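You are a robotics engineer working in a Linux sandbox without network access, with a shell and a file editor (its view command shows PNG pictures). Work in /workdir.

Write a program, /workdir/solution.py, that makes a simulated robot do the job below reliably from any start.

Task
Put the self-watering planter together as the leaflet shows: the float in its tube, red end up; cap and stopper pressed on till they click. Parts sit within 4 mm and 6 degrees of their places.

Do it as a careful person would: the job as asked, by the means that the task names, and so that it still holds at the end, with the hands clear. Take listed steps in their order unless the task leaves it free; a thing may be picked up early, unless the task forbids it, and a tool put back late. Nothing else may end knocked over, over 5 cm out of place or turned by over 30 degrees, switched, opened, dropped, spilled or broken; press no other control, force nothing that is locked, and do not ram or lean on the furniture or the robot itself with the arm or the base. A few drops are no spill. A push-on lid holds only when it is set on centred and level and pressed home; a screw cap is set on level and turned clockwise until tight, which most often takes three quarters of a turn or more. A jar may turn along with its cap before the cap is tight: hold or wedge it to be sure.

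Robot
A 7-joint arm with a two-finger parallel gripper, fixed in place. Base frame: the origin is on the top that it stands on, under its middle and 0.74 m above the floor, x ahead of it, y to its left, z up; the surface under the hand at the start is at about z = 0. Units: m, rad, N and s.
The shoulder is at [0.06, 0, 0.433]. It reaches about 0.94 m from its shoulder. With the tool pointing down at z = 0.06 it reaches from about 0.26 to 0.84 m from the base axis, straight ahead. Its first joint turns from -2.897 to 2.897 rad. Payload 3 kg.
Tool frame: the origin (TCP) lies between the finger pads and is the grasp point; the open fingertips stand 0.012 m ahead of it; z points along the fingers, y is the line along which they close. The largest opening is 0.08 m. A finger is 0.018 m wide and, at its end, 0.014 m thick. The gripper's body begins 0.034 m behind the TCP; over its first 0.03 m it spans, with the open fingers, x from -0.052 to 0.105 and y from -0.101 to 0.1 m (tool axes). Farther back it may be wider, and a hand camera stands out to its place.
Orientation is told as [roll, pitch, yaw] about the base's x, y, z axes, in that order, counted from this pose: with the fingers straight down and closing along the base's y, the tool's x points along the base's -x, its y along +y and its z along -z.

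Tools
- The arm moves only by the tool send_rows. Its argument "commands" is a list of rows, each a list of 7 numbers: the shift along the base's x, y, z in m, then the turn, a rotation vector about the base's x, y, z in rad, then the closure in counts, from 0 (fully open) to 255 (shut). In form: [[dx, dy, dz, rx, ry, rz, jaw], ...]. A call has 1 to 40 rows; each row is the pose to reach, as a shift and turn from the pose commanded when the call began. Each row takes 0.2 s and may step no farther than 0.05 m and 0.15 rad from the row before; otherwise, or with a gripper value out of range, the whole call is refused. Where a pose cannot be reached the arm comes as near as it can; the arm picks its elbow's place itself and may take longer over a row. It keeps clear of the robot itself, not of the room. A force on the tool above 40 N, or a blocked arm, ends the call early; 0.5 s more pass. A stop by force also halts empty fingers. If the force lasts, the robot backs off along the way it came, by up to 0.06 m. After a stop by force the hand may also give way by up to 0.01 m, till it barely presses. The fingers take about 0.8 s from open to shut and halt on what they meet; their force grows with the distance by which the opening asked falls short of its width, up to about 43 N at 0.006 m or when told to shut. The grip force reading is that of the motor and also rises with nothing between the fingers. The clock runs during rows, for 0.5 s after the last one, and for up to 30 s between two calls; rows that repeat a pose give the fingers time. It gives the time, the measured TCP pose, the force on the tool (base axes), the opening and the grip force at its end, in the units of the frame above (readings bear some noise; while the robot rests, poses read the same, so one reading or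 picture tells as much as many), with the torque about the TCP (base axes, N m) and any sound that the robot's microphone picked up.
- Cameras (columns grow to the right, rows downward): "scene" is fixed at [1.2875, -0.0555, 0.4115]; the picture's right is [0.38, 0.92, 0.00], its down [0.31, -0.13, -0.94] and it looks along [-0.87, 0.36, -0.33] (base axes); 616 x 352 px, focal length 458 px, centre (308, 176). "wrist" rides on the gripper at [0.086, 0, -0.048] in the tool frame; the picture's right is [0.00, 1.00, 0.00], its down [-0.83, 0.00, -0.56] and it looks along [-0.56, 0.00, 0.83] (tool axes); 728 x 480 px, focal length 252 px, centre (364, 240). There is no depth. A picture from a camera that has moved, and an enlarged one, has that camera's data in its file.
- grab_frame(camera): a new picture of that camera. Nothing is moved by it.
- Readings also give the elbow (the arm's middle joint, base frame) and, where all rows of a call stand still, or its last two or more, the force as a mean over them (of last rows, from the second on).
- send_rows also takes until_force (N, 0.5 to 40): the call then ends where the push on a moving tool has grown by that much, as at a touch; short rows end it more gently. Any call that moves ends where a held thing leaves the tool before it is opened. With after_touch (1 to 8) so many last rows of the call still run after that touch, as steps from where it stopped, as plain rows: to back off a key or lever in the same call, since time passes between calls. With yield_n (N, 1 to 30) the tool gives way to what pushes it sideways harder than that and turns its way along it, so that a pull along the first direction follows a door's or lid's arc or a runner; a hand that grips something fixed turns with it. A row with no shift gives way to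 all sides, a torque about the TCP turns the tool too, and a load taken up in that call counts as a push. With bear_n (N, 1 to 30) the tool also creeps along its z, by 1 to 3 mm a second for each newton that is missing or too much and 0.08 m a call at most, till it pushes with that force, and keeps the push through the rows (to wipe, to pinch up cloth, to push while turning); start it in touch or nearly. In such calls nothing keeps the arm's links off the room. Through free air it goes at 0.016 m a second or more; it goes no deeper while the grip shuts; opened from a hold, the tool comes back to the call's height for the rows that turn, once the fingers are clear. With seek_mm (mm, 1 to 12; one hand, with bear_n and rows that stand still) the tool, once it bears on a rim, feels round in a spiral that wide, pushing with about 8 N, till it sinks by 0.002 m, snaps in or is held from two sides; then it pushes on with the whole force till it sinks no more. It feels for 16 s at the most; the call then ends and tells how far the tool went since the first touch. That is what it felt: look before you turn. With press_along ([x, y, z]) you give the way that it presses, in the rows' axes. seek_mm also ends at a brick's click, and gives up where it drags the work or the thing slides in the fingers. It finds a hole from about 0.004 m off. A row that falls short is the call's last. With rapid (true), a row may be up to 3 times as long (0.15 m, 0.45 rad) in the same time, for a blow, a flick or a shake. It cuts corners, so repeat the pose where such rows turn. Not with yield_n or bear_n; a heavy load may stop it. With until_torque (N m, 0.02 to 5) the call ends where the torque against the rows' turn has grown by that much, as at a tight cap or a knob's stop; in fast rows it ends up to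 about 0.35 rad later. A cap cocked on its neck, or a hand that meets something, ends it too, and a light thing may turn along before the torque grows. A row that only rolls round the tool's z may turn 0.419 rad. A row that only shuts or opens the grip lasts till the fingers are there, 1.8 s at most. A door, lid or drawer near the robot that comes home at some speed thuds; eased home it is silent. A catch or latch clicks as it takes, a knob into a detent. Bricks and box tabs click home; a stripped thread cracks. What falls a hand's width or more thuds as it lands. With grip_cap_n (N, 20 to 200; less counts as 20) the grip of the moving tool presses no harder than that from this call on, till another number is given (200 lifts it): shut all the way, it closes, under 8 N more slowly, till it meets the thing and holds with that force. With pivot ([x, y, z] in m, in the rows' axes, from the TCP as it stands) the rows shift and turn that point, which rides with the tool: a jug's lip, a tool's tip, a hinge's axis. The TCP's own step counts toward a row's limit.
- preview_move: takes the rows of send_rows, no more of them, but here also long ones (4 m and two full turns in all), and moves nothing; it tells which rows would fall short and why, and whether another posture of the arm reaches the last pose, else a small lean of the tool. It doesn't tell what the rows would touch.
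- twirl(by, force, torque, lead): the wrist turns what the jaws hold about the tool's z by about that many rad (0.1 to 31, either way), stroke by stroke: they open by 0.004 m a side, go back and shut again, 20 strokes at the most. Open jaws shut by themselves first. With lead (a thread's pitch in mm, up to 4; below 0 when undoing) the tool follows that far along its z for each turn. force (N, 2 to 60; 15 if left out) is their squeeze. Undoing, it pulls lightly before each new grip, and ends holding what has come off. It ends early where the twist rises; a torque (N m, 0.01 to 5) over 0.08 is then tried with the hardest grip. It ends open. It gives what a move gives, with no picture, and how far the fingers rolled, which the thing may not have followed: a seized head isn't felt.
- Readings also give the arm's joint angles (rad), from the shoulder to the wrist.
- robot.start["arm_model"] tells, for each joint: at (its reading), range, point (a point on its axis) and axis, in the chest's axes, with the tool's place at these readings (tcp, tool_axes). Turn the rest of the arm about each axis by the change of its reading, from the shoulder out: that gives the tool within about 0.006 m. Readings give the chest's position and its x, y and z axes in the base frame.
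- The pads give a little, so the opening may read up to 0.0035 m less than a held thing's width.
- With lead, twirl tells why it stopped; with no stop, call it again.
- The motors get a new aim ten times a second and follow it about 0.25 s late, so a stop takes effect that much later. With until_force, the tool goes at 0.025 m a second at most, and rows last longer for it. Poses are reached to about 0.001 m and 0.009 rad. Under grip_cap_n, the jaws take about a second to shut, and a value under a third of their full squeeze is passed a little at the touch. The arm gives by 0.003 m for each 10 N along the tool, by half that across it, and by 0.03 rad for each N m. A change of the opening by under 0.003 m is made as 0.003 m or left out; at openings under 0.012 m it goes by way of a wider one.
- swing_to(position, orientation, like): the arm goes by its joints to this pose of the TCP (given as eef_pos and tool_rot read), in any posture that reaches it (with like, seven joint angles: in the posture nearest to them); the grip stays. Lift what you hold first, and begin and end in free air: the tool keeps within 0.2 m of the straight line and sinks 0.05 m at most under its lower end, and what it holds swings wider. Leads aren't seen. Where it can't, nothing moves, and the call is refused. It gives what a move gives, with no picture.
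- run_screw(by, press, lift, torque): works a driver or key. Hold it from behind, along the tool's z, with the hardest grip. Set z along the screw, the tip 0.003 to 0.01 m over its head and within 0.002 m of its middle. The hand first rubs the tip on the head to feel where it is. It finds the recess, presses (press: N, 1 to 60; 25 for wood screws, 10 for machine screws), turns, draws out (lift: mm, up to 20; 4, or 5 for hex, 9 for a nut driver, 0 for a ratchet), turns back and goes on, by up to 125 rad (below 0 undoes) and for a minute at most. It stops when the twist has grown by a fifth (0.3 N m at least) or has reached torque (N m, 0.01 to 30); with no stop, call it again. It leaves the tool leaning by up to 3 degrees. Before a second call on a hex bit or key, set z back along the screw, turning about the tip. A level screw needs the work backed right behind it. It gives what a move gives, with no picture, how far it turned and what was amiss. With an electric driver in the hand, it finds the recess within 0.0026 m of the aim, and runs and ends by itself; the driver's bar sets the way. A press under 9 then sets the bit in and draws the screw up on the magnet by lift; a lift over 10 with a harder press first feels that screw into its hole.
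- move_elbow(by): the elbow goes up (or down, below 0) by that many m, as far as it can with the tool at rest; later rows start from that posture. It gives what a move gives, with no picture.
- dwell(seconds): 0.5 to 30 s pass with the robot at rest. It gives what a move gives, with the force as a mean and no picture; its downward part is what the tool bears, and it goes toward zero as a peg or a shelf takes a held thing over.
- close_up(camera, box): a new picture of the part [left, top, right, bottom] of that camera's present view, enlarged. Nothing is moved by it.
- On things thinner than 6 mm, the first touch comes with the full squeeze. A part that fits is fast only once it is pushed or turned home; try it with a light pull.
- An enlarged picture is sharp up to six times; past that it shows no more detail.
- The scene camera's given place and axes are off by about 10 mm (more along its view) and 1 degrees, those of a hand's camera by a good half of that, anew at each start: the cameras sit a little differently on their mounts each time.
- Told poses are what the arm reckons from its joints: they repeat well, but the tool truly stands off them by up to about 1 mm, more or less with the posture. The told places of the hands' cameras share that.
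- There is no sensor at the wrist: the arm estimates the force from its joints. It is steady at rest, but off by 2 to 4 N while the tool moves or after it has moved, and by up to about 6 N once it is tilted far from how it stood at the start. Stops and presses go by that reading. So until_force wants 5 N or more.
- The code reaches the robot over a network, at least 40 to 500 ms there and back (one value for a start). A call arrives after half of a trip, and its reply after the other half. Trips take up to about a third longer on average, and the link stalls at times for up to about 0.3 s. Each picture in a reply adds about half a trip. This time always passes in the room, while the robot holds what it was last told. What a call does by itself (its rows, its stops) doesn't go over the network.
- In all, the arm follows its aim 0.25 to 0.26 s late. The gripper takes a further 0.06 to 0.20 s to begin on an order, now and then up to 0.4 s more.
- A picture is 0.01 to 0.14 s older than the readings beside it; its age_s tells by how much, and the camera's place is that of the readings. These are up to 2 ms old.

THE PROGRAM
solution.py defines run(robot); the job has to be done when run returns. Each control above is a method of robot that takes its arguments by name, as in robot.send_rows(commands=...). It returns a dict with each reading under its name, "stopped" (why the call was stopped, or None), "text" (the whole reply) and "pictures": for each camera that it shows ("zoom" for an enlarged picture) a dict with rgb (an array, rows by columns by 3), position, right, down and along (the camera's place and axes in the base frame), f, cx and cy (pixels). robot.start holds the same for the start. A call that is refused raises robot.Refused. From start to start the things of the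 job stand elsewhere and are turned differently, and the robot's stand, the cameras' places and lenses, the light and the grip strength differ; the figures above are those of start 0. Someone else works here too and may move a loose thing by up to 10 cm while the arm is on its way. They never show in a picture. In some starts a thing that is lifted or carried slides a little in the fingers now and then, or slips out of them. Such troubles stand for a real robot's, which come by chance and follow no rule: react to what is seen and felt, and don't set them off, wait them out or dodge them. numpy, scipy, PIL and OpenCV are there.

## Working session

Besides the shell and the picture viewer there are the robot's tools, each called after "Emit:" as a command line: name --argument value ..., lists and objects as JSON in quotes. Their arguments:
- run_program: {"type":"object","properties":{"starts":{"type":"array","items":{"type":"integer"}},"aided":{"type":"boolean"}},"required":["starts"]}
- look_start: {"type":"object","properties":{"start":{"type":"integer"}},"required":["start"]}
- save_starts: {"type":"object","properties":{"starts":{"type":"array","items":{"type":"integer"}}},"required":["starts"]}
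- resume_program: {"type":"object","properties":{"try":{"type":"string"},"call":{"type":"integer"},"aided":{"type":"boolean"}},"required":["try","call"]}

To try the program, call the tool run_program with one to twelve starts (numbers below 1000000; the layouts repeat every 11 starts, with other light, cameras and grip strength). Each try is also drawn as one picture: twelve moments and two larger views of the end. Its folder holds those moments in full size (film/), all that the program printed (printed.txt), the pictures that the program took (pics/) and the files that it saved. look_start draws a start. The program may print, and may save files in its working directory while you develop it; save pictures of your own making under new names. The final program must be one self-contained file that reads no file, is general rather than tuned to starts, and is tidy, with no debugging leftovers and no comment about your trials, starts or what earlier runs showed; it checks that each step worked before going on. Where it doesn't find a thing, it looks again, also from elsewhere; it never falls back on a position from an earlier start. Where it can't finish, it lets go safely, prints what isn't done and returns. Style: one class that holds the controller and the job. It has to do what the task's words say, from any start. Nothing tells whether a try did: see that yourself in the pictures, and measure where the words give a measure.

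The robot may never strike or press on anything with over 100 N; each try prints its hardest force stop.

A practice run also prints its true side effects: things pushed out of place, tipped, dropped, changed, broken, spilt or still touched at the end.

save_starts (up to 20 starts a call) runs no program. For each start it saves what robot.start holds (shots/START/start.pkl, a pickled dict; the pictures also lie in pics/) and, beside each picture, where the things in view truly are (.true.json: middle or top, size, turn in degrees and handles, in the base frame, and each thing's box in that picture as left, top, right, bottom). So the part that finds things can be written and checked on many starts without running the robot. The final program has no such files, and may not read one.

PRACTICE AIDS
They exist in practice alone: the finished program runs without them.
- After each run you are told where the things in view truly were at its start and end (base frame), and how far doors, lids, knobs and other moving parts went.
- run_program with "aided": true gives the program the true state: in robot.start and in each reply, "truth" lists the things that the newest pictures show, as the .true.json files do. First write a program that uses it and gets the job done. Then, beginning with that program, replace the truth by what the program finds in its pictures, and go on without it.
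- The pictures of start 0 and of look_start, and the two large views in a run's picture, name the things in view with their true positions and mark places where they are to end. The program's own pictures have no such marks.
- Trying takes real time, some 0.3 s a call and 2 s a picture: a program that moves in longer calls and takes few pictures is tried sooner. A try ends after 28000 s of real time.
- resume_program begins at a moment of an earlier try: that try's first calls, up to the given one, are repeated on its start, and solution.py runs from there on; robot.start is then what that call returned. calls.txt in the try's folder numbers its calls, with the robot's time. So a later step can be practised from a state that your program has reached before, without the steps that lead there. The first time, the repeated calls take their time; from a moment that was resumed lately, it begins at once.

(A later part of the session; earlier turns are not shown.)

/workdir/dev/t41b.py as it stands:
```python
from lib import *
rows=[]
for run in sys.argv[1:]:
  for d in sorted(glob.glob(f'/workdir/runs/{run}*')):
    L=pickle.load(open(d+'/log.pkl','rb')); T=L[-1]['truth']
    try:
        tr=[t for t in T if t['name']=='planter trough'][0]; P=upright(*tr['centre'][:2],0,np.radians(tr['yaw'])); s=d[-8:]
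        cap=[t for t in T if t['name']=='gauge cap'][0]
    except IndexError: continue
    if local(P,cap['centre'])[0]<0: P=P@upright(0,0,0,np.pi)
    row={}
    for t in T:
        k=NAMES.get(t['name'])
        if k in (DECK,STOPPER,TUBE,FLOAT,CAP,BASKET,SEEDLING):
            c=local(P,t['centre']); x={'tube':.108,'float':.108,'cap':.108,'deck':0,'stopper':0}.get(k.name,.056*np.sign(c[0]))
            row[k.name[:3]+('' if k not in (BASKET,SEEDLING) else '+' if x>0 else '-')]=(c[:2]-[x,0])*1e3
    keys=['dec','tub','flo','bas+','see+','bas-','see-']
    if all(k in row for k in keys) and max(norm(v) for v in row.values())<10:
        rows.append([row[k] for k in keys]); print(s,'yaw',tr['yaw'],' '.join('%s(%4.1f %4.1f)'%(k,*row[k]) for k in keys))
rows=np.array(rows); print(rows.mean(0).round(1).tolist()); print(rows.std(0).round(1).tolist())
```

```bash
cd /workdir/dev; python3 t41b.py 070 073 074 076; cat off.py; cat trace.py | head -120
```

```text
start242 yaw 2.0 dec(-0.0 -1.0) tub( 1.0 -2.8) flo( 1.0 -2.8) bas+( 1.0 -1.0) see+( 2.0 -2.0) bas-( 1.0 -0.1) see-( 0.9 -2.1)
start243 yaw 1.0 dec( 1.0 -0.0) tub( 2.0  1.1) flo( 3.0  0.1) bas+( 1.0  0.0) see+( 1.0 -1.0) bas-( 1.0 -0.0) see-( 3.0 -0.1)
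start244 yaw -3.0 dec( 0.1 -1.0) tub( 0.2 -1.3) flo( 0.3 -2.3) bas+( 1.1 -1.0) see+( 2.1 -1.0) bas-(-0.0 -0.9) see-( 1.0 -0.9)
start245 yaw 4.0 dec(-0.9  1.1) tub( 0.4  1.4) flo( 0.4  2.4) bas+(-0.8  1.2) see+( 0.3  2.1) bas-(-1.0  2.0) see-(-1.1 -0.0)
start246 yaw 11.0 dec( 0.0  0.0) tub( 0.1  0.4) flo(-1.1 -0.4) bas+(-0.7  1.5) see+(-0.9  0.5) bas-( 0.1  0.7) see-( 0.9 -0.5)
start247 yaw 3.0 dec(-1.1 -0.9) tub(-0.9 -0.6) flo( 0.1 -1.7) bas+(-1.0 -0.9) see+(-2.0 -0.8) bas-(-1.1 -1.0) see-(-1.1 -1.0)
start248 yaw -12.0 dec(-0.2  1.0) tub( 1.2  0.7) flo( 1.2  0.7) bas+( 0.3 -0.3) see+( 1.3 -0.1) bas-( 1.7  0.7) see-( 2.4  1.9)
start249 yaw -13.0 dec( 0.7  1.2) tub( 0.2  2.4) flo( 1.2  2.6) bas+( 1.3  0.9) see+( 1.5 -0.1) bas-(-0.5  0.3) see-(-0.3 -0.7)
start250 yaw 28.0 dec( 1.4  0.4) tub( 1.2  0.8) flo( 1.6  1.7) bas+( 1.7 -0.1) see+( 1.7 -0.1) bas-( 1.0  0.9) see-( 2.8 -0.0)
start251 yaw 8.0 dec( 0.1  1.0) tub( 0.3  1.9) flo( 0.3  1.9) bas+(-0.1  2.2) see+( 0.8  2.1) bas-( 0.6  0.7) see-( 1.3 -1.4)
start253 yaw 2.0 dec( 1.0 -0.0) tub( 1.1  0.2) flo( 2.1  1.2) bas+( 1.0  0.0) see+( 1.0  0.0) bas-( 1.0  0.9) see-( 1.0 -0.1)
start254 yaw 1.0 dec( 1.0 -0.0) tub( 2.0  1.1) flo( 2.0  1.1) bas+( 1.0  0.0) see+( 0.0  1.0) bas-(-0.0 -0.0) see-(-0.0 -1.0)
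start255 yaw -3.0 dec( 0.1 -1.0) tub(-0.9  0.6) flo( 0.2 -0.3) bas+( 0.1 -1.1) see+( 0.1 -1.1) bas-(-1.1  0.0) see-(-0.0 -0.9)
start256 yaw 4.0 dec( 1.0 -0.1) tub( 1.3  0.4) flo( 0.2 -0.6) bas+( 1.1  0.0) see+( 2.1 -0.1) bas-( 0.9  0.8) see-(-0.1  0.9)
start257 yaw 11.0 dec( 0.8 -1.2) tub( 1.8 -1.0) flo( 0.7 -1.8) bas+( 1.7 -2.0) see+( 3.4 -3.4) bas-( 1.9 -0.7) see-( 0.9 -0.5)
start258 yaw 3.0 dec( 0.9 -1.1) tub( 2.2  0.2) flo( 3.2  0.2) bas+( 2.1 -0.0) see+( 1.1  0.0) bas-( 1.9 -0.2) see-( 1.9 -0.2)
start259 yaw -11.0 dec( 1.2 -0.8) tub( 2.2 -1.0) flo( 2.2 -1.0) bas+( 1.1 -0.1) see+( 2.1  0.1) bas-( 0.7  1.5) see-( 1.9  0.7)
start260 yaw -13.0 dec(-0.7 -1.2) tub(-0.3  0.2) flo( 0.7  0.5) bas+(-0.7  0.5) see+( 0.7 -1.3) bas-(-1.0 -1.9) see-( 0.2 -2.6)
start261 yaw 28.0 dec( 0.9 -0.5) tub( 1.6 -0.5) flo( 1.1 -1.4) bas+( 1.2 -1.0) see+(-0.1 -1.4) bas-( 0.5  0.0) see-( 1.4 -0.4)
start262 yaw 8.0 dec(-1.1 -0.9) tub(-0.8  1.1) flo(-1.9  0.2) bas+( 0.6  0.1) see+( 1.7  1.0) bas-( 0.4 -0.3) see-(-0.4  0.9)
start263 yaw -5.0 dec( 1.0  0.1) tub( 1.4  0.5) flo( 0.3  1.4) bas+( 0.3 -1.1) see+( 0.4 -2.1) bas-( 0.9 -0.8) see-( 0.8  0.2)
start264 yaw 2.0 dec( 0.0  0.0) tub( 0.0 -0.8) flo(-2.0 -0.7) bas+(-1.0 -0.9) see+(-1.0 -0.9) bas-(-1.0 -0.0) see-(-1.0 -0.0)
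start265 yaw 1.0 dec( 0.0  1.0) tub( 0.1  2.1) flo( 0.1  3.1) bas+( 0.0  0.0) see+(-1.0  0.0) bas-(-1.0  1.0) see-(-1.0 -1.0)
start266 yaw -3.0 dec(-0.9 -1.1) tub( 0.2 -1.3) flo(-0.7 -2.4) bas+(-1.9 -1.2) see+(-0.9 -1.1) bas-(-2.0 -1.0) see-(-2.0 -1.0)
start267 yaw 4.0 dec( 0.0  0.0) tub( 1.2 -0.6) flo( 2.2 -0.7) bas+( 1.2  1.0) see+( 1.2  1.0) bas-(-0.1  0.9) see-( 1.9 -0.2)
start268 yaw 11.0 dec(-0.2 -1.0) tub( 0.1  0.4) flo(-0.1 -0.6) bas+(-1.1 -0.5) see+(-1.1 -0.5) bas-(-1.3 -1.1) see-( 0.1  0.7)
start269 yaw 3.0 dec(-1.0  0.1) tub(-0.9 -0.6) flo(-1.9 -0.6) bas+( 0.1  0.1) see+(-1.0 -0.9) bas-(-0.0  0.9) see-(-1.1 -0.0)
start270 yaw -11.0 dec( 1.0  0.2) tub( 1.8  1.0) flo( 2.0 -0.0) bas+( 1.1 -0.1) see+( 0.9  0.9) bas-( 0.9  0.5) see-( 1.1 -0.5)
start271 yaw -13.0 dec(-1.0 -0.2) tub(-0.3  0.2) flo( 0.7  0.5) bas+(-0.5 -0.5) see+(-0.5 -0.5) bas-(-0.3 -0.7) see-(-1.3 -0.9)
start272 yaw 28.0 dec( 0.0  0.0) tub( 1.2  0.8) flo( 2.1  0.4) bas+( 1.3  1.2) see+(-0.1  0.8) bas-( 0.1 -0.8) see-( 0.5  0.0)
start273 yaw 8.0 dec( 1.1  0.9) tub( 2.3  1.7) flo( 2.4  2.7) bas+( 2.7  0.8) see+( 1.6 -0.0) bas-( 0.4 -0.3) see-( 1.4 -0.4)
start274 yaw -5.0 dec( 1.0  0.1) tub( 1.3  1.5) flo( 1.3  1.5) bas+( 0.2 -0.1) see+( 1.2 -0.0) bas-( 0.9 -1.8) see-(-0.1 -0.9)
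start276 yaw 1.0 dec( 1.0 -1.0) tub( 1.0  0.1) flo( 2.0  0.1) bas+(-0.0 -1.0) see+(-1.0 -2.0) bas-( 2.0 -1.1) see-( 2.9 -3.1)
start283 yaw 28.0 dec( 0.5  0.9) tub(-0.2  0.4) flo(-1.1  0.9) bas+( 1.3  1.2) see+(-0.1  0.8) bas-( 0.1  1.4) see-( 0.5  0.0)
start286 yaw 2.0 dec( 1.0 -1.0) tub( 2.0 -1.8) flo( 3.0 -0.9) bas+(-0.0 -2.0) see+(-0.0 -2.0) bas-( 0.9 -1.1) see-(-0.1 -1.0)
start287 yaw 1.0 dec( 1.0 -1.0) tub( 1.0  0.1) flo( 1.0  0.1) bas+( 0.0  0.0) see+( 0.0  0.0) bas-( 2.0 -1.1) see-( 1.0 -0.0)
start288 yaw -3.0 dec( 0.9  1.1) tub( 2.1  1.8) flo( 2.1  0.8) bas+( 1.0  1.0) see+( 1.1 -0.0) bas-( 0.9  1.1) see-( 0.9  1.1)
start289 yaw 4.0 dec(-1.1 -0.9) tub(-0.8 -1.5) flo(-1.8 -1.4) bas+(-1.9  0.2) see+( 0.1  0.1) bas-( 0.8 -1.2) see-( 1.7 -2.2)
start290 yaw 11.0 dec( 1.8 -1.4) tub( 1.6 -2.0) flo( 2.2 -4.1) bas+( 1.7 -2.0) see+( 1.5 -3.0) bas-( 0.9 -0.5) see-(-0.1 -0.3)
start291 yaw 3.0 dec( 1.0 -0.1) tub( 1.2  1.3) flo( 2.2  1.2) bas+( 1.1  0.0) see+( 2.1  1.0) bas-( 0.9 -1.1) see-(-1.1 -0.0)
start292 yaw -11.0 dec(-1.2  0.8) tub(-1.1  0.4) flo(-0.9 -0.6) bas+( 0.1 -0.3) see+(-0.7 -1.5) bas-(-0.1  0.3) see-(-2.1 -0.1)
start293 yaw -13.0 dec( 1.0  0.2) tub( 1.9 -0.3) flo( 1.9 -0.3) bas+( 0.7 -1.3) see+(-0.2 -1.5) bas-(-0.1 -1.7) see-( 0.9 -1.4)
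start294 yaw 28.0 dec( 0.0  0.0) tub( 0.3  1.3) flo( 0.3  1.3) bas+( 0.8  0.4) see+(-0.5 -0.0) bas-(-0.4  0.5) see-(-0.4  0.5)
start295 yaw 8.0 dec( 1.3  1.8) tub( 1.5  2.8) flo( 2.4  2.7) bas+( 2.0  3.0) see+( 1.7  1.0) bas-(-0.4  0.9) see-(-0.3  1.9)
[[0.3, -0.1], [0.8, 0.3], [0.9, 0.1], [0.5, -0.1], [0.5, -0.4], [0.3, -0.1], [0.4, -0.4]]
[[0.8, 0.8], [1.0, 1.2], [1.4, 1.6], [1.0, 1.0], [1.2, 1.2], [0.9, 0.9], [1.2, 1.0]]
import sys; sys.path.insert(0,'/workdir/dev')
from lib import *
class Fake:
    class Refused(Exception): pass
    def preview_move(s,**k): return {}
def state(run,n):
    S=pickle.load(open(glob.glob(f'/workdir/runs/{run}*/state_{n}.pkl')[0],'rb'))
    R=Fake(); R.start=dict(S['st']['reading'],pictures=S['pics']); A=PlanterAssembler(R); vars(A).update(S['st'])
    for t,(p,c,m) in zip(A.things,S['things']): t.place,t.carrier,t.missing=p,None if c is None else A.things[c],m
    return A


# ---- development only
import pickle, time, os
_LOG=[]; _T={'truth':[]}
_N={'planter trough':'trough','planter deck':'deck','filler stopper':'stopper','gauge tube':'tube','gauge float':'float','gauge cap':'cap','net basket':'basket','seedling plug':'seedling','seedling board':'board'}
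np.set_printoptions(precision=3,suppress=True,linewidth=200)
_F=open('trace.txt','w')
def _p(*a): print(*a,file=_F,flush=True)
def _err(item,place=None):
    place=item.place if place is None else place
    if place is None: return 'None'
    c=apply(place,item.part.middle if item.part is not BOARD else [0,0,.018]); L=[t for t in _T['truth'] if _N.get(t['name'])==item.part.name]
    if not L: return '%s@%s'%(item.part.name,c)
    t=min(L,key=lambda t:norm(c-t['centre']))
    return '%s@%s err%s'%(item.part.name,c,((c-t['centre'])*1e3).round(1))+(' dyaw%.1f'%np.degrees(wrap(heading(place)-np.radians(t['yaw']),item.part.symmetry)) if item.part.symmetry else '')+' tilt%.1f/%s'%(np.degrees(tilt(place)),t['tilt'])
class _Proxy:
    def __init__(s,r): s._r=r; s.start=r.start; s.Refused=r.Refused; s.n=0
    def __getattr__(s,name):
        def f(**k):
            s.n+=1
            A=_T.get('A'); D=_T.get('drop')
            if name=='send_rows' and D and A.held and _T.get('carry') and A.held.part.name in D and D[A.held.part.name]:
                rows=[list(x) for x in k['commands']]; f=D[A.held.part.name].pop(0)
                if f>=0:
                    i=min(len(rows)-1,int(f if f>=1 else f*len(rows))); j=255*(1-(A.width+0.012)/0.08)
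                    rows=rows[:i+1]+[x[:6]+[j] for x in (rows[i+1:]+[rows[-1]]*5)[:4]]
                    s._r.send_rows(commands=rows[-40:] if len(rows)<=40 else rows[:40]); k=dict(commands=[[0]*6+[A.jaw]]); _p('DROP',A.held.part.name,i)
            try: r=getattr(s._r,name)(**k)
            except s._r.Refused as e: _p('   #%d REFUSED'%s.n,name,str(e)[:200]); raise
            if r.get('truth') and r.get('pictures'): _T['truth']=r['truth']
            A=_T.get('A')
            if name=='preview_move':
                if r.get('would fall short'): _p('   #%d preview %d rows:'%(s.n,len(k['commands'])),str(r['would fall short'])[:130])
            elif name in('grab_frame','close_up'):
                _LOG.append(dict(tag='c%d'%s.n,pics={k:dict(p,rgb=cv2.imencode('.jpg',p['rgb'],[1,97])[1].tobytes()) for k,p in r['pictures'].items()},gains=A.gains,pos=A.reading['eef_pos'],rot=A.reading['tool_rot'],gap=A.reading['finger_gap'],truth=_T['truth'],mount=A.mount,grasp=A.grasp,held=A.held and A.held.part.name,places=[(t.part.name,t.place) for t in A.things]))
            else:
                _p('   #%d t%.0f %s'%(s.n,r['time'],name[:5]),np.array(r['eef_pos']),np.array(r['tool_rot'][::-1]).round(2),'gap',r['finger_gap'],'G%.0f'%r['grip_force'],'F',r['wrist_force'],'q',np.array(r['joint angles']).round(1),k.get('until_force',''),r.get('heard') or '',(r['stopped'] or '').replace('the force on the tool changed by as much as was asked','touch').split(';')[0][11:120],(r['text'][:300] if 'seek_mm' in k else ''))
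            return r
        return f
def _wrap(name,show):
    f=getattr(PlanterAssembler,name)
    def g(self,*a,**k):
        t0=time.process_time(); r=f(self,*a,**k)
        _p(name,'#%d'%self.robot.n,'%.1fs'%(time.process_time()-t0),show(self,r,*a)); return r
    setattr(PlanterAssembler,name,g)
_wrap('study',lambda s,r,*a:(s.mount[:3,3]*1e3).round(1).tolist()+[t.part.name for t in s.things if t.missing])
_wrap('survey',lambda s,r:'\n   '+'\n   '.join(_err(t) for t in s.things))
_wrap('plan',lambda s,r,i,t,h:(i.part.name,r and (r.pose,round(r.opening,3),r.way,round(r.cost,2))))
_wrap('plan_tow',lambda s,r,h:r and (r.pose,len(r.lift),r.lift[-1],r.spot))
_wrap('drag',lambda s,r,i,*a:_err(i))
_wrap('plan_shove',lambda s,r,h:r and (r.pose,r.lift[-1]-r.pose))
_wrap('refresh',lambda s,r,v,i:(r,_err(i)))
_wrap('find',lambda s,r,i:(r,_err(i)))
_wrap('pick',lambda s,r,i,t:(bool(r),i.part.name,'drag' if r and not r.target else 'aside' if r and not r.target.carrier else ''))
_wrap('find_planter',lambda s,r:(r,_err(s.trough)))
_wrap('between_fingers',lambda s,r,i:(r,_err(i)))
_wrap('sight_load',lambda s,r,v:(_err(s.held,tool_frame(s.pose)@s.grasp),round(support(v,s.held.part,tool_frame(s.pose)@s.grasp),2)))
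_wrap('sight_planter',lambda s,r,v:(r,_err(s.deck if s.deck.carrier else s.trough)))
_wrap('insert',lambda s,r,t:(r,t.part.name))
_wrap('lower',lambda s,r,t,h,d,sp:(r,t.part.name,((s.pose-h)[:3]*1e3).round(1),round(d*1e3),h[3:].round(2)))
_wrap('inspect',lambda s,r,i,t:(r,_err(i),(local(t.carrier.place@t.offset,i.place[:3,3])*1e3).round(1)))
for _n in globals().get('_MORE',()): _wrap(_n,lambda s,r,*a:str(r)[:60])
_send=PlanterAssembler.send
def _send2(s,poses,**o):
    r=_send(s,poses,**o)
    if not s.reading['stopped']: _p('      off',((s.pose-poses[-1])*1e3).round(1).tolist())
    return r
PlanterAssembler.send=_send2
_bring=PlanterAssembler.bring_over
def _bring2(s,t):
    _T['carry']=bool(t.carrier)
    try: return _bring(s,t)
    finally: _T['carry']=False
PlanterAssembler.bring_over=_bring2
_locate=locate
def locate(views,looks,hints,ground):
    r=_locate(views,looks,hints,ground); _p('locate',len(views),len(hints),round(r[0],2),apply(r[1],looks.middle),round(np.degrees(tilt(r[1])))); return r
_wrap('low_way',lambda s,r,g:np.array(r)[:,:4].round(2).tolist() if r else r)
_wrap('nudge',lambda s,r,i,c,m:(r,c,_err(m[0])))
_wrap('press_home',lambda s,r,i:(r,s.clicked))
_press=PlanterAssembler.press
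PlanterAssembler.press=lambda s,l: None if s.held and _T['drop'].get('nopress') else _press(s,l)
_PARTS={p.name:p for p in (TROUGH,BOARD,DECK,STOPPER,TUBE,FLOAT,CAP,BASKET,SEEDLING)}
_build=PlanterAssembler.build_in; _T['done']=[]; _T['skip']=[]
def _build2(s,target):
    if _T['skip']:
        i=_T['skip'].pop(0); _T['done'].append(i)
        if i<0: r=thing(-1,target.part); r.place=seat_place(target); return r
        return s.things[i]
    ids=[id(t) for t in s.things]
    st={k:v for k,v in vars(s).items() if k not in('robot','things','trough','deck','stopper','cap','float','board','tube','held')}
    pickle.dump(dict(st=st,things=[(t.place,t.carrier and ids.index(id(t.carrier)),t.missing) for t in s.things],done=_T['done'],pics=_T['pics']),open('state_%d.pkl'%s.robot.n,'wb'))
    _p('STEP #%d'%s.robot.n,target.part.name)
    r=_build(s,target) if target.carrier.carrier or target.carrier is s.trough else None
    if not r and _T['drop'] and target.part is not DECK:
        print('FAIL',target.part.name); r=thing(-1,target.part); r.place=seat_place(target); _T['done'].append(-1); return r
    if r: _T['done'].append(ids.index(id(r)))
    return r
PlanterAssembler.build_in=_build2
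def run(robot):
    P=_Proxy(robot); S=None
    rng=np.random.default_rng(int(robot.start['pictures']['wrist']['rgb'].sum()) if 'pictures' in robot.start and robot.start['pictures'] else 0)
    R=lambda:float(rng.integers(1,5)) if rng.random()<0.7 else float(rng.uniform(0.2,0.9))
    _T['drop']=eval(open('/workdir/dev/drops.txt').read(),dict(R=R))
    if robot.start['time']>1:
        path=open('/workdir/dev/resume.txt').read().strip(); S=pickle.load(open(path,'rb')); P.n=int(path.split('_')[-1][:-4])
        P.start=dict(robot.start,pictures=S['pics'])
    _T['pics']={'wrist':P.start['pictures']['wrist']}
    A=_T['A']=PlanterAssembler(P)
    if S:
        vars(A).update(S['st']); _T['skip']=list(S['done'])
        for t,(p,c,m) in zip(A.things,S["things"]): t.place,t.carrier,t.missing=p,None if c is None else A.things[c],m
        A.berth=WIDE_BERTH; A.fumbles=getattr(A,'fumbles',[]); A.survey=lambda:vars(A).pop('survey'); A.find_planter=lambda:bool(vars(A).pop('find_planter'))
    if S and os.path.exists('/workdir/dev/exp.py'): A.run=lambda:exec(open('/workdir/dev/exp.py').read(),dict(globals(),A=A))
    try: A.run()
    finally: pickle.dump(_LOG,open('log.pkl','wb'))
```

```bash
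cd /workdir; sed -n 1,290p src/c_vision.py
```

```text
# ---------------------------------------------------------------- vision

# How much a pixel looks like a colour, from its log(red/green), log(blue/green) and brightness.
COLOURS = {
    'teal': lambda r, b, v: ramp(r, -0.04, -0.2) * ramp(b, 0.33, 0.22) * ramp(b, -0.3, -0.18),
    'clay': lambda r, b, v: (ramp(r - np.interp(-b, (0, 0.2, 0.5, 1.1), (0.035, 0.16, 0.27, 0.36)), -0.02, 0.025)
                             * ramp(r - np.interp(v, (90, 190), (0.25, 0.05)), -0.03, 0.03) * ramp(r, 0.85, 0.7)),
    'wood': lambda r, b, v: ramp(r - b, 0.08, 0.2) * ramp(r, 0.3, 0.24) * ramp(r, -0.04, 0.02),
    'blue': lambda r, b, v: ramp(r, -0.2, -0.45) * ramp(b, 0.15, 0.3),
    'green': lambda r, b, v: ramp(r, -0.04, -0.16) * ramp(b, -0.1, -0.24),
    'red': lambda r, b, v: ramp(r, 0.5, 0.9),
    'pink': lambda r, b, v: ramp(r + b, 0.08, 0.25),
    'black': lambda r, b, v: ramp(v, 85, 45) * ramp(abs(r - b), 0.45, 0.2) * ramp(abs(r), 0.3, 0.15),
    'rubber': lambda r, b, v: ramp(v, 110, 70),
    'soil': lambda r, b, v: ramp(r + 0.35 * b, 0.09, 0.17) * ramp(r + b, -0.32, -0.16) * ramp(v, 115, 75),
    'neutral': lambda r, b, v: ramp(abs(r + 0.01), 0.06, 0.025) * ramp(abs(b - 0.025), 0.07, 0.035) * ramp(v, 60, 85),
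    'smoke': lambda r, b, v: ramp(b - r, -0.2, 0.0) * ramp(b - r, 0.35, 0.22) * ramp(v, 45, 70),
}
HAZE = np.array([119, 132, 137])


def colour_cast(rgb):
    """The gains that make the nearly grey pixels of a picture grey."""
    pixels = rgb[::4, ::4].reshape(-1, 3) + 1.0
    grey = pixels[(np.ptp(pixels, axis=1) < 0.22 * pixels.max(1)) & (pixels.min(1) > 70)]
    return 1 / np.median(grey / grey.mean(1, keepdims=True), axis=0)


def make_view(picture, gains, mount):
    """A picture with its camera; told is the camera's given frame, eye the corrected one."""
    axes = np.stack([picture['right'], picture['down'], picture['along']], 1)
    told = frame(picture['position'], Rotation.from_matrix(axes).as_matrix())
    exposure = np.clip(165 / np.percentile(picture['rgb'][::4, ::4].mean(-1), 85), 1, 2)
    height, width = picture['rgb'].shape[:2]
    return SimpleNamespace(rgb=(picture['rgb'] * gains * exposure).astype(np.float32), told=told, eye=told @ mount,
                           f=picture['f'], centre=np.array([picture['cx'], picture['cy']]) - 0.5, maps={},
                           grain=np.sqrt(max(1.0, picture['f'] / 252)), depth=np.full((height // 4, width // 4), 9.0))


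def screened(view, bodies):
    """The view, knowing what the bodies (frame, boxes) hide from it."""
    rows, columns = view.depth.shape
    directions = rays(view, np.stack(np.meshgrid(np.arange(columns), np.arange(rows)), -1) * 4 + 1.5)
    depth = np.full(view.depth.shape, 9.0)
    for place, boxes in bodies:
        start, along = local(place, view.eye[:3, 3]), directions @ place[:3, :3] + 1e-9
        for middle, half in boxes:
            a, b = (middle - half - start) / along, (middle + half - start) / along
            enter, leave = np.minimum(a, b).max(-1), np.maximum(a, b).min(-1)
            depth = np.minimum(depth, np.where((enter < leave) & (enter > 0), enter, 9.0))
    return SimpleNamespace(**{**vars(view), 'depth': np.minimum(view.depth, cv2.erode(depth, np.ones((3, 3))))})


def rays(view, pixels):
    slope = (pixels - view.centre) / view.f
    return np.concatenate([slope, np.ones_like(slope[..., :1])], -1) @ view.eye[:3, :3].T


def project(view, points):
    seen = local(view.eye, points)
    return view.centre + view.f * seen[..., :2] / np.maximum(seen[..., 2:], 0.005)


def in_sight(view, points):
    pixels, depth = project(view, points), local(view.eye, points)[..., 2]
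    limit = np.array(view.rgb.shape[1::-1])
    cell = (np.clip(pixels, 0, limit - 1) // 4).astype(int)
    inside = ((pixels > 5) & (pixels < limit - 6)).all(-1)
    return inside & (depth > 0.02) & (depth < view.depth[cell[..., 1], cell[..., 0]])


def sample(image, pixels):
    flat = pixels.reshape(-1, 2).astype(np.float32)
    padded = np.resize(flat, (len(flat) // 1024 + 1, 1024, 2))
    values = cv2.remap(image, padded, None, cv2.INTER_LINEAR, borderMode=cv2.BORDER_REPLICATE)
    return values.reshape(-1, *image.shape[2:])[:len(flat)].reshape(*pixels.shape[:-1], *image.shape[2:])


def likeness(view, colour):
    if not view.maps:
        smooth = view.maps['smooth'] = cv2.GaussianBlur(view.rgb, (0, 0), 0.6 * view.grain)
        log = np.log(smooth + 6)
        view.maps['tones'] = log[..., 0] - log[..., 1], log[..., 2] - log[..., 1], smooth.mean(-1)
    if colour not in view.maps:
        view.maps[colour] = COLOURS[colour](*view.maps['tones']).astype(np.float32)
    return view.maps[colour]


def veiled(inside, outside):
    """How much colours look like their neighbours seen through the clear tube."""
    seen, expected = (step - 0.7 * step.mean(-1, keepdims=True) for step in (inside - outside, 0.55 * (HAZE - outside)))
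    return np.maximum(2 * (seen * expected).sum(-1) / (norm(seen) ** 2 + norm(expected) ** 2 + 10), 0)


def blinded(view, colours, things):
    """The view, blind to these colours where they belong to the things, given as (looks, place)."""
    for looks, place in things:
        for solid, colour in looks.solids:
            if colour in colours:
                hull = cv2.convexHull(project(view, apply(place, solid)).round().astype(np.int32))
                cv2.polylines(cv2.fillConvexPoly(likeness(view, colour), hull, 0), [hull], True, 0, 3)
    return view


def polygon_sides(polygon):
    """Length and outward normal of each side."""
    sides = np.roll(polygon, -1, 0) - polygon
    lengths = norm(sides) + 1e-9
    normals = sides[:, ::-1] * [1, -1] / lengths[:, None]
    return lengths, normals * np.sign(((polygon - polygon.mean(0)) * normals).sum())


def within(polygon, pixels):
    return ((pixels[:, None] - polygon) * polygon_sides(polygon)[1]).sum(-1).max(1) < 0.5


def outline(view, looks, place, count=140):
    """A silhouette as far as it is in sight: its points, their outward normals in the picture and their colours."""
    loops = []
    for solid, colour in looks.solids:
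        points = apply(place, solid)
        hull = cv2.convexHull(project(view, points).astype(np.float32), returnPoints=False)[:, 0]
        loops.append((points[hull], colour, None))
    covers = [project(view, loop[0]) for loop in loops]
    for rims in looks.holes:
        for rim, other in (rims, rims[::-1]):
            loops.append((apply(place, rim), looks.colour, project(view, apply(place, other))))
    spacing = sum(polygon_sides(cover)[0].sum() for cover in covers) / count
    out = []
    for index, (loop, colour, opening) in enumerate(loops):
        lengths, normals = polygon_sides(project(view, loop))
        ends = np.cumsum(lengths)
        along = np.arange(spacing / 2, ends[-1], spacing)
        side = np.searchsorted(ends, along)
        share = ((ends[side] - along) / lengths[side])[:, None]
        points, normals = loop[side] * share + np.roll(loop, -1, 0)[side] * (1 - share), normals[side]
        pixels, keep = project(view, points), np.ones(len(side), bool)
        for other, cover in enumerate(covers):
            if other != (index if opening is None else 0) and loops[other][1] not in ('clear', 'glass'):
                keep &= ~within(cover, pixels)
        if opening is not None:
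            keep, normals = keep & within(opening, pixels), -normals
        if looks.sunk and index == 0:
            keep &= ((project(view, points + 0.007 * UP) - pixels) * normals).sum(1) > 0
        out.append((points[keep], normals[keep], np.full(keep.sum(), colour)))
    points, normals, colours = (np.concatenate(column) for column in zip(*out))
    seen = in_sight(view, points)
    return SimpleNamespace(points=points[seen], normals=normals[seen], colours=colours[seen],
                           share=seen.sum() / max(len(seen), 1))


def find_edges(view, line, reach):
    """How far (pixels) the picture's edge lies from each point of an outline, up to reach (m); nan where none shows."""
    pitch = view.grain / 2
    steps = int(max(reach * view.f / np.median(local(view.eye, line.points)[:, 2]) / pitch, 3)) + 6
    offsets = np.arange(-steps, steps + 1) * pitch
    pixels = project(view, line.points)[:, None] + offsets[:, None] * line.normals[:, None]
    sideways = 3 * pitch * line.normals[:, None, ::-1] * [1, -1]
    profile = sum(sample(view.rgb, pixels + k * sideways) for k in (-1, 0, 1)) / 3
    slope = norm(profile[:, 8:-4] - profile[:, 4:-8])
    change = np.ones_like(slope)
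    for colour in set(line.colours) & COLOURS.keys():
        like = sample(likeness(view, colour), pixels[line.colours == colour])
        change[line.colours == colour] = (like[:, :-12] + like[:, 2:-10] - like[:, 12:] - like[:, 10:-2]) / 2
    glass = line.colours == 'glass'
    change[glass] = veiled(profile[glass, :-12], profile[glass, 12:]) - 0.2
    offsets = offsets[6:-6]
    peak = np.zeros(slope.shape, bool)
    peak[:, 1:-1] = (slope[:, 1:-1] >= slope[:, :-2]) & (slope[:, 1:-1] > slope[:, 2:])
    merit = (peak & (change > 0.3) & (slope > 7)) * change * np.sqrt(slope) * (1 - 0.5 * abs(offsets) / offsets[-1])
    rows, best = np.arange(len(slope)), np.clip(merit.argmax(1), 1, len(offsets) - 2)
    before, at, after = (slope[rows, best + k] for k in (-1, 0, 1))
    fine = 0.5 * (before - after) / np.minimum(before - 2 * at + after, -1e-6)
    return np.where(merit.max(1) > 0, offsets[best] + pitch * fine, np.nan)


def support(view, looks, place):
    """The share of a silhouette that the picture bears out; it counts less where little of it is in sight."""
    line = outline(view, looks, place)
    own = line.colours != 'clear'
    if own.sum() < 12:
        return 0.0
    slack = max(view.grain, 0.001 * view.f / local(view.eye, place[:3, 3])[2])
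    return np.mean(abs(find_edges(view, line, 0.0012)[own]) < slack) * min(1, line.share / 0.6)


def edge_terms(view, looks, place, reach):
    """Misfits of an outline, the points they belong to, and how a shift of each point changes its misfit."""
    line = outline(view, looks, place)
    if len(line.points) < 10:
        return np.zeros(0), np.zeros((0, 3)), np.zeros((0, 3))
    misfit = find_edges(view, line, reach)
    found = np.isfinite(misfit)
    seen, normals = local(view.eye, line.points[found]), line.normals[found]
    gradient = np.c_[normals, -(normals * seen[:, :2]).sum(1) / seen[:, 2]] * view.f / seen[:, 2:]
    return misfit[found] / view.grain, line.points[found], gradient @ view.eye[:3, :3].T / view.grain


def motion_terms(points, gradient, pivot):
    gradient = gradient @ pivot[:3, :3]
    return np.c_[gradient, np.cross(local(pivot, points), gradient)]


def nudged(place, pivot, step):
    return pivot @ frame(step[:3], turn(step[3:])) @ np.linalg.inv(pivot) @ place


def robust_step(terms, misfit, give, moved, scale):
    """One reweighted least-squares step; give is how far each unknown is expected to stray from where it began."""
    terms, step = terms * give, np.zeros(len(give))
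    for _ in range(5):
        weighted = terms.T / (1 + ((misfit - terms @ step) / scale) ** 2)
        step = np.linalg.solve(weighted @ terms + np.eye(len(give)), weighted @ misfit - moved / (give + 1e-12))
    return step * give


def align(views, looks, place, give, reach=0.004, pivot=None):
    """Moves a silhouette onto the edges in the views, by shifts and turns in the pivot's frame."""
    pivot = upright(*apply(place, looks.middle)) if pivot is None else pivot
    if looks.name != 'seedling':
        return pulled(views, looks, place, give, reach, pivot)
    fits = (pulled(views, looks, place @ upright(0, 0, 0, flip), give, reach, pivot) for flip in (0, np.pi))
    return max(fits, key=lambda fit: sum(support(view, looks, fit) for view in views))


def pulled(views, looks, place, give, reach, pivot):
    give, moved = np.array(give, float), np.zeros(6)
    for share in (1, 0.7, 0.4, 0.2, 0.1):
        terms = [edge_terms(view, looks, place, reach * share) for view in views]
        misfit, points, gradient = map(np.concatenate, zip(*terms))
        if len(misfit) > 10:
            step = robust_step(motion_terms(points, gradient, pivot), misfit, give, moved,
                               max(0.4, np.median(abs(misfit))))
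            place, moved = nudged(place, pivot, step), moved + step
    return place


def contrast(view, looks, place, shifts=np.zeros((1, 3)), colours=None):
    """How much more a silhouette has its colours inside than outside, for each shift of it."""
    line = outline(view, looks, place, 60)
    margin = 0.8 * search_step(looks) * line.normals @ view.eye[:3, :2].T
    total, seen = np.zeros(len(shifts)), np.zeros(len(shifts))
    for colour in set(line.colours) & (colours or COLOURS.keys()):
        like, own = likeness(view, colour), line.colours == colour
        points = shifts[:, None] + line.points[own]
        step = sample(like, project(view, points - margin[own])) - sample(like, project(view, points + margin[own]))
        visible = in_sight(view, points)
        total, seen = total + (step * visible).sum(1), seen + visible.sum(1)
    return total / np.maximum(seen, max(12, 0.6 * (line.colours == looks.colour).sum() / max(line.share, 0.01)))


def search_step(looks):
    return np.clip(np.sort(looks.size)[1] / 10, 0.002, 0.008)


def colour_scores(view, looks, rest, grid):
    """How well a part that lies so suits the picture's colours at each point of a grid."""
    inner = (0.8 * looks.solids[0][0] + 0.2 * looks.core)[::len(looks.solids[0][0]) // 12 + 1]
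    filled = sample(likeness(view, looks.colour), project(view, grid[:, None] + apply(rest, inner))).mean(1)
    cells, scores = np.argsort(-filled)[:min((filled > 0.4).sum(), 5000)], np.zeros(len(grid))
    tiles = np.unique(grid[cells] // max(0.08, looks.size[0]), axis=0, return_inverse=True)[1].ravel()
    for tile in np.unique(tiles):
        group = cells[tiles == tile]
        middle = grid[group].mean(0)
        scores[group] = contrast(view, looks, frame(middle) @ rest, grid[group] - middle, {looks.colour})
    return scores


def glass_scores(view, looks, rest, grid):
    turns = Rotation.from_matrix([rest[:3, :3]] * len(grid))
    return glass_fill([view], looks, grid + apply(rest, looks.core), turns) - 0.2


def matches(view, looks, rests, near, radius):
    """The few places whose silhouettes suit the picture best; rests are the ways to lie at x = y = 0."""
    score, step = (glass_scores, 0.004) if looks.colour == 'glass' else (colour_scores, search_step(looks))
    line = np.arange(-radius, radius + step, step)
    grid = np.stack(np.meshgrid(near[0] + line, near[1] + line, [0.0]), -1).reshape(-1, 3)
    grid = grid[(abs(project(view, grid + rests[0][2, 3] * UP) - view.centre) < 1.3 * view.centre).all(1)]
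    scores, best = np.array([score(view, looks, rest, grid) for rest in rests if len(grid)]), []
    while len(best) < 5 and scores.max(initial=0) > 0.25:
        index, cell = np.unravel_index(scores.argmax(), scores.shape)
        best.append(frame(grid[cell]) @ rests[index])
        for row, rest in zip(scores, rests):
            row[norm(grid + apply(rest, looks.core) - apply(best[-1], looks.core)) < 6 * step] = 0
    return best
```

```bash
cd /workdir; sed -n 66,160p src/d_job.py; for d in runs/076*; do echo $d; awk '/^STEP .* stopper/{exit} {print}' $d/trace.txt | grep -E "^(sight_load|lower|inspect|find_planter)" | tail -4 | cut -c1-150; done
```

```text
    def measured_pose(self, yaw):
        return pose_of(tool_frame(np.r_[self.reading['eef_pos'], self.reading['tool_rot'][::-1]]), yaw)

    def rows_to(self, poses):
        start, rows, before = tool_frame(self.pose), [], np.zeros(3)
        for tool in map(tool_frame, poses):
            rotvec = Rotation.from_matrix(tool[:3, :3] @ start[:3, :3].T).as_rotvec()
            laps = [rotvec * (1 + lap * 2 * np.pi / (norm(rotvec) + 1e-9)) for lap in (0, -1, 1)]
            before = min(laps, key=lambda option: norm(option - before))
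            rows.append([float(value) for value in (*(tool[:3, 3] - start[:3, 3]), *before, self.jaw)])
        return rows

    def send(self, poses, **options):
        """One call of rows; True where the hand got to the last pose, with its load if it had one."""
        self.reading = self.robot.send_rows(commands=self.rows_to(poses), **options)
        self.clicked |= any(sound in str(self.reading.get('heard')) for sound in ('snap', 'click'))
        self.pose, stopped = self.measured_pose(self.pose[3]), self.reading['stopped']
        if self.held and (self.reading['finger_gap'] < self.width - 0.009 or 'left the' in str(stopped)):
            self.held.place, self.held.missing, self.held = self.load_place(), True, None
            self.grip(self.width + 0.007)
            return False
        return not stopped and norm((self.pose - poses[-1]) * POSE_SCALE) < 0.008

    def move(self, poses, step=0.04, **options):
        """Goes through the poses, halting briefly at corners; False where it was stopped."""
        legs = [self.pose, *poses]
        rows = []
        for index, (a, b) in enumerate(itertools.pairwise(legs)):
            rows += spread([a, b], step, 0.12)
            ahead = (legs[index + 2] - b)[:3] if index + 2 < len(legs) else (a - b)[:3]
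            if ahead @ (b - a)[:3] < 0.7 * norm(ahead) * norm((b - a)[:3]):
                rows.append(b)
        while rows:
            count = min(40, int((np.cumsum(abs(np.diff([self.pose, *rows], axis=0))[:, 3:].sum(1)) < 2.8).sum()))
            if not self.send(rows[:count], **options):
                return False
            rows = rows[count:]
        return True

    def follow(self, route):
        """Takes a route through free air; where the arm meets something, it backs off and shuns that place."""
        path, load = spread([self.pose, *route], 0.01, 0.05), self.held
        if self.move(route, 0.02 if load else 0.045):
            return True
        if self.reading['stopped'] and self.held is load:
            index = int(np.argmin(norm((path - self.pose) * POSE_SCALE)))
            self.bumps.append(path[min(index + 2, len(path) - 1)])
            self.move([path[max(index - 6, 0)]], 0.02)
        return False

    def unwind(self, patience=1.0):
        """Where the arm is wound round its pole, leans far back or has rolled over, swings it to rights; True if so.

        It does so in free air, well before the row if it can get there.
        """
        joints, wound = self.reading['joint angles'], behind_pole(self.reading['elbow'], self.pose[:3])
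        twist = max(-joints[1] / 0.7, abs(joints[2]) / 1.7, abs(joints[4]) / 1.6, -joints[5] / 0.3)
        if self.held or not (wound or twist > patience):
            return False
        if wound:
            self.follow(round_back(self.pose))
        rests = {bearing: SHOULDER + turn(bearing * UP) @ [0.42, 0, -0.1] for bearing in np.arange(-0.9, 1, 0.3)}
        here = azimuth(self.pose)
        bearings = sorted(rests, key=lambda at: max(local(self.row, rests[at])[1], -0.2) + 0.01 * abs(at - here))
        goals = (np.r_[swung(self.pose, to)[:2], max(self.pose[2], z), swung(self.pose, to)[3:]]
                 for to, z in ((bearings[0], 0.26), (bearings[0], 0.2), (bearings[0], 0.15), (here, 0.3)))
        route = None if wound else next(filter(None, map(self.route_to, goals)), None)
        return bool(route and self.follow(route) or self.pose[2] > 0.25) and any(
            self.swing(rests[bearing], bearing) for bearing in bearings * (9 if wound else 1))

    def swing(self, position, bearing):
        """Goes by the joints to an easy posture; False where the arm finds no way there."""
        try:
            self.reading = self.robot.swing_to(position=position.tolist(), orientation=[0, 0, float(bearing)],
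                                               like=[float(bearing), *EASY_POSTURE])
        except self.robot.Refused:
            return False
        self.pose = self.measured_pose(None)
        return True

    def creep(self, pose, step, force):
        """Goes toward a pose till it touches something; a stop counts only once a second start gets no farther."""
        load = self.held
        for attempt in range(8):
            before = self.pose
            if self.move([before, pose], step, until_force=force + 2 * (attempt > 1)) or self.held is not load:
                return
            if attempt and norm((self.pose - before)[:3]) < 0.002 or norm((self.pose - pose)[:3]) < 0.005:
                return

    def grip(self, opening):
        self.jaw = float(255 * (1 - min(opening, 0.08) / 0.08))
        self.send([self.pose])

runs/076_start276
find_planter #30 1.9s (True, 'trough@[0.313 0.266 0.035] err[ 0.6 -1.9  0. ] dyaw0.0 tilt0.0/0')
sight_load #43 0.0s ('deck@[0.314 0.266 0.104] err[ 0.6 -1.   0.6] dyaw-0.3 tilt0.9/1', np.float64(0.93))
lower #45 0.0s (True, 'deck', array([-0.4,  0.2,  0.9]), 0, array([ 3.95, -0.01, -0.  ]))
inspect #48 0.1s (np.True_, 'deck@[0.312 0.265 0.07 ] err[ 0.5 -2.   0.3] dyaw0.1 tilt0.0/0', array([-0.2, -1.2,  0.3]))
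runs/076_start283
find_planter #31 1.7s (True, 'trough@[0.016 0.447 0.035] err[-0.3 -0.9 -0. ] dyaw-0.1 tilt0.0/0')
sight_load #72 0.0s ('deck@[0.016 0.446 0.105] err[0.6 0.2 0.4] dyaw0.3 tilt0.3/0', np.float64(0.85))
lower #74 0.0s (True, 'deck', array([-0. ,  1. ,  0.2]), 0, array([0.48, 0.68, 0.  ]))
inspect #77 0.1s (np.True_, 'deck@[0.015 0.448 0.07 ] err[ 0.1 -0.4  0.3] dyaw-0.1 tilt0.0/0', array([-0.3,  0.8,  0.3]))
runs/076_start286
find_planter #31 1.6s (True, 'trough@[0.444 0.281 0.035] err[ 0.3 -1.   0. ] dyaw-0.2 tilt0.0/0')
sight_load #44 0.0s ('deck@[0.445 0.28  0.107] err[0.6 0.1 0.5] dyaw0.2 tilt0.2/0', np.float64(0.98))
lower #46 0.0s (True, 'deck', array([1.1, 0.4, 0.3]), 0, array([3.83, 0.01, 0.  ]))
inspect #49 0.1s (np.True_, 'deck@[0.445 0.281 0.07 ] err[ 1.1 -0.2  0.3] dyaw0.6 tilt0.0/0', array([ 0.8, -0.2,  0.3]))
runs/076_start287
find_planter #26 1.5s (True, 'trough@[0.311 0.268 0.035] err[-0.5  0.  -0. ] dyaw-0.2 tilt0.0/0')
sight_load #39 0.0s ('deck@[0.312 0.269 0.108] err[-0.7  0.5  0.9] dyaw-0.4 tilt0.5/0', np.float64(0.88))
lower #41 0.0s (True, 'deck', array([0.6, 0.3, 0.9]), 0, array([ 3.95, -0.  , -0.  ]))
inspect #44 0.1s (np.True_, 'deck@[0.313 0.267 0.071] err[-0.3 -0.6  0.9] dyaw-0.1 tilt0.0/0', array([ 1.2, -0.7,  0.9]))
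runs/076_start288
find_planter #31 2.0s (True, 'trough@[0.422 0.296 0.035] err[-0.7 -1.   0. ] dyaw0.3 tilt0.0/0')
sight_load #43 0.0s ('deck@[0.422 0.295 0.108] err[-0.9 -0.7  0.5] dyaw0.4 tilt0.2/0', np.float64(0.96))
lower #45 0.0s (True, 'deck', array([0.6, 0.3, 0.4]), 0, array([0.87, 0.32, 0.  ]))
inspect #48 0.1s (np.True_, 'deck@[0.423 0.297 0.07 ] err[-1.  -0.2  0.4] dyaw0.3 tilt0.0/0', array([0.7, 0.9, 0.4]))
runs/076_start289
find_planter #31 1.7s (True, 'trough@[0.426 0.294 0.035] err[-0.8 -0.3  0. ] dyaw-0.3 tilt0.0/0')
sight_load #43 0.0s ('deck@[0.426 0.294 0.109] err[-0.   1.7  1.8] dyaw-0.1 tilt0.2/0', np.float64(0.92))
lower #45 0.0s (True, 'deck', array([0.4, 0.4, 1.9]), 0, array([ 1.25,  0.68, -0.  ]))
inspect #48 0.1s (np.True_, 'deck@[0.427 0.294 0.071] err[-0.   1.1  1.4] dyaw-0.4 tilt0.0/0', array([0.8, 0.3, 1.4]))
runs/076_start290
find_planter #64 1.5s (True, 'trough@[0.403 0.261 0.035] err[ 0. -1.  0.] dyaw-0.7 tilt0.0/0')
sight_load #88 0.0s ('deck@[0.403 0.261 0.102] err[-0.3 -1.4  0.1] dyaw0.1 tilt0.5/0', np.float64(1.0))
lower #90 0.0s (True, 'deck', array([0. , 0.2, 0.4]), 0, array([ 1.77,  0.68, -0.  ]))
inspect #93 0.1s (np.True_, 'deck@[0.403 0.262 0.07 ] err[ 0.  -0.5  0.4] dyaw0.5 tilt0.0/0', array([0.1, 0.6, 0.4]))
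runs/076_start291
find_planter #31 2.0s (True, 'trough@[0.408 0.295 0.035] err[ 0.2 -1.6  0. ] dyaw0.4 tilt0.0/0')
sight_load #44 0.3s ('deck@[0.408 0.295 0.101] err[-2.  -1.7  0.7] dyaw-0.2 tilt0.4/1', np.float64(0.58))
lower #47 0.0s (True, 'deck', array([-0.1, -0. ,  0.3]), 0, array([ 3.99, -0.43,  0.  ]))
inspect #50 0.1s (np.True_, 'deck@[0.409 0.295 0.07 ] err[ 0.4 -2.3  0.3] dyaw0.4 tilt0.0/0', array([ 1.2, -0.7,  0.3]))
runs/076_start292
find_planter #36 1.4s (True, 'trough@[0.304 0.299 0.035] err[-1.1 -1.  -0. ] dyaw0.1 tilt0.0/0')
sight_load #49 0.0s ('deck@[0.305 0.3   0.103] err[-0.4 -0.5  1.3] dyaw-0.1 tilt0.6/1', np.float64(0.97))
lower #51 0.0s (True, 'deck', array([-0.4,  0.8,  1.4]), 0, array([ 3.95, -0.13, -0.  ]))
inspect #54 0.1s (np.True_, 'deck@[0.304 0.298 0.071] err[-0.3 -1.6  0.9] dyaw-0.1 tilt0.0/0', array([-0.1, -0.6,  0.9]))
runs/076_start293
find_planter #33 1.3s (True, 'trough@[0.304 0.264 0.035] err[-1.1 -0.7 -0. ] dyaw0.3 tilt0.0/0')
sight_load #46 0.0s ('deck@[0.304 0.264 0.108] err[-0.3 -1.2  1.3] dyaw0.3 tilt0.4/1', np.float64(0.88))
lower #48 0.0s (True, 'deck', array([0.7, 1.4, 1.2]), 0, array([ 4.1 , -0.12, -0.  ]))
inspect #51 0.1s (np.True_, 'deck@[0.304 0.265 0.071] err[-0.7 -1.1  1.1] dyaw0.0 tilt0.0/0', array([0.3, 0.7, 1.2]))
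runs/076_start294
find_planter #42 1.7s (True, 'trough@[0.015 0.446 0.035] err[-1.  -1.6  0. ] dyaw-0.3 tilt0.0/0')
sight_load #103 0.0s ('deck@[0.016 0.445 0.106] err[-0.2 -1.9  1.2] dyaw-0.0 tilt0.5/0', np.float64(0.91))
lower #105 0.0s (True, 'deck', array([0.4, 0.4, 1.5]), 0, array([-0.18,  0.67,  0.  ]))
inspect #108 0.1s (np.True_, 'deck@[0.015 0.446 0.071] err[-0.2 -2.   0.8] dyaw-0.2 tilt0.0/0', array([-0.4, -0.2,  0.8]))
runs/076_start295
find_planter #34 1.6s (True, 'trough@[0.409 0.263 0.035] err[ 0.5  0.7 -0. ] dyaw0.1 tilt0.0/0')
sight_load #46 0.1s ('deck@[0.409 0.265 0.104] err[0.3 0.7 0. ] dyaw0.3 tilt0.5/1', np.float64(0.98))
lower #48 0.0s (True, 'deck', array([0.3, 0. , 0.4]), 0, array([ 1.44,  0.68, -0.  ]))
inspect #51 0.1s (np.True_, 'deck@[0.409 0.263 0.07 ] err[-0.3  0.7  0.1] dyaw-0.1 tilt0.0/0', array([ 0.1, -0. ,  0.1]))
```

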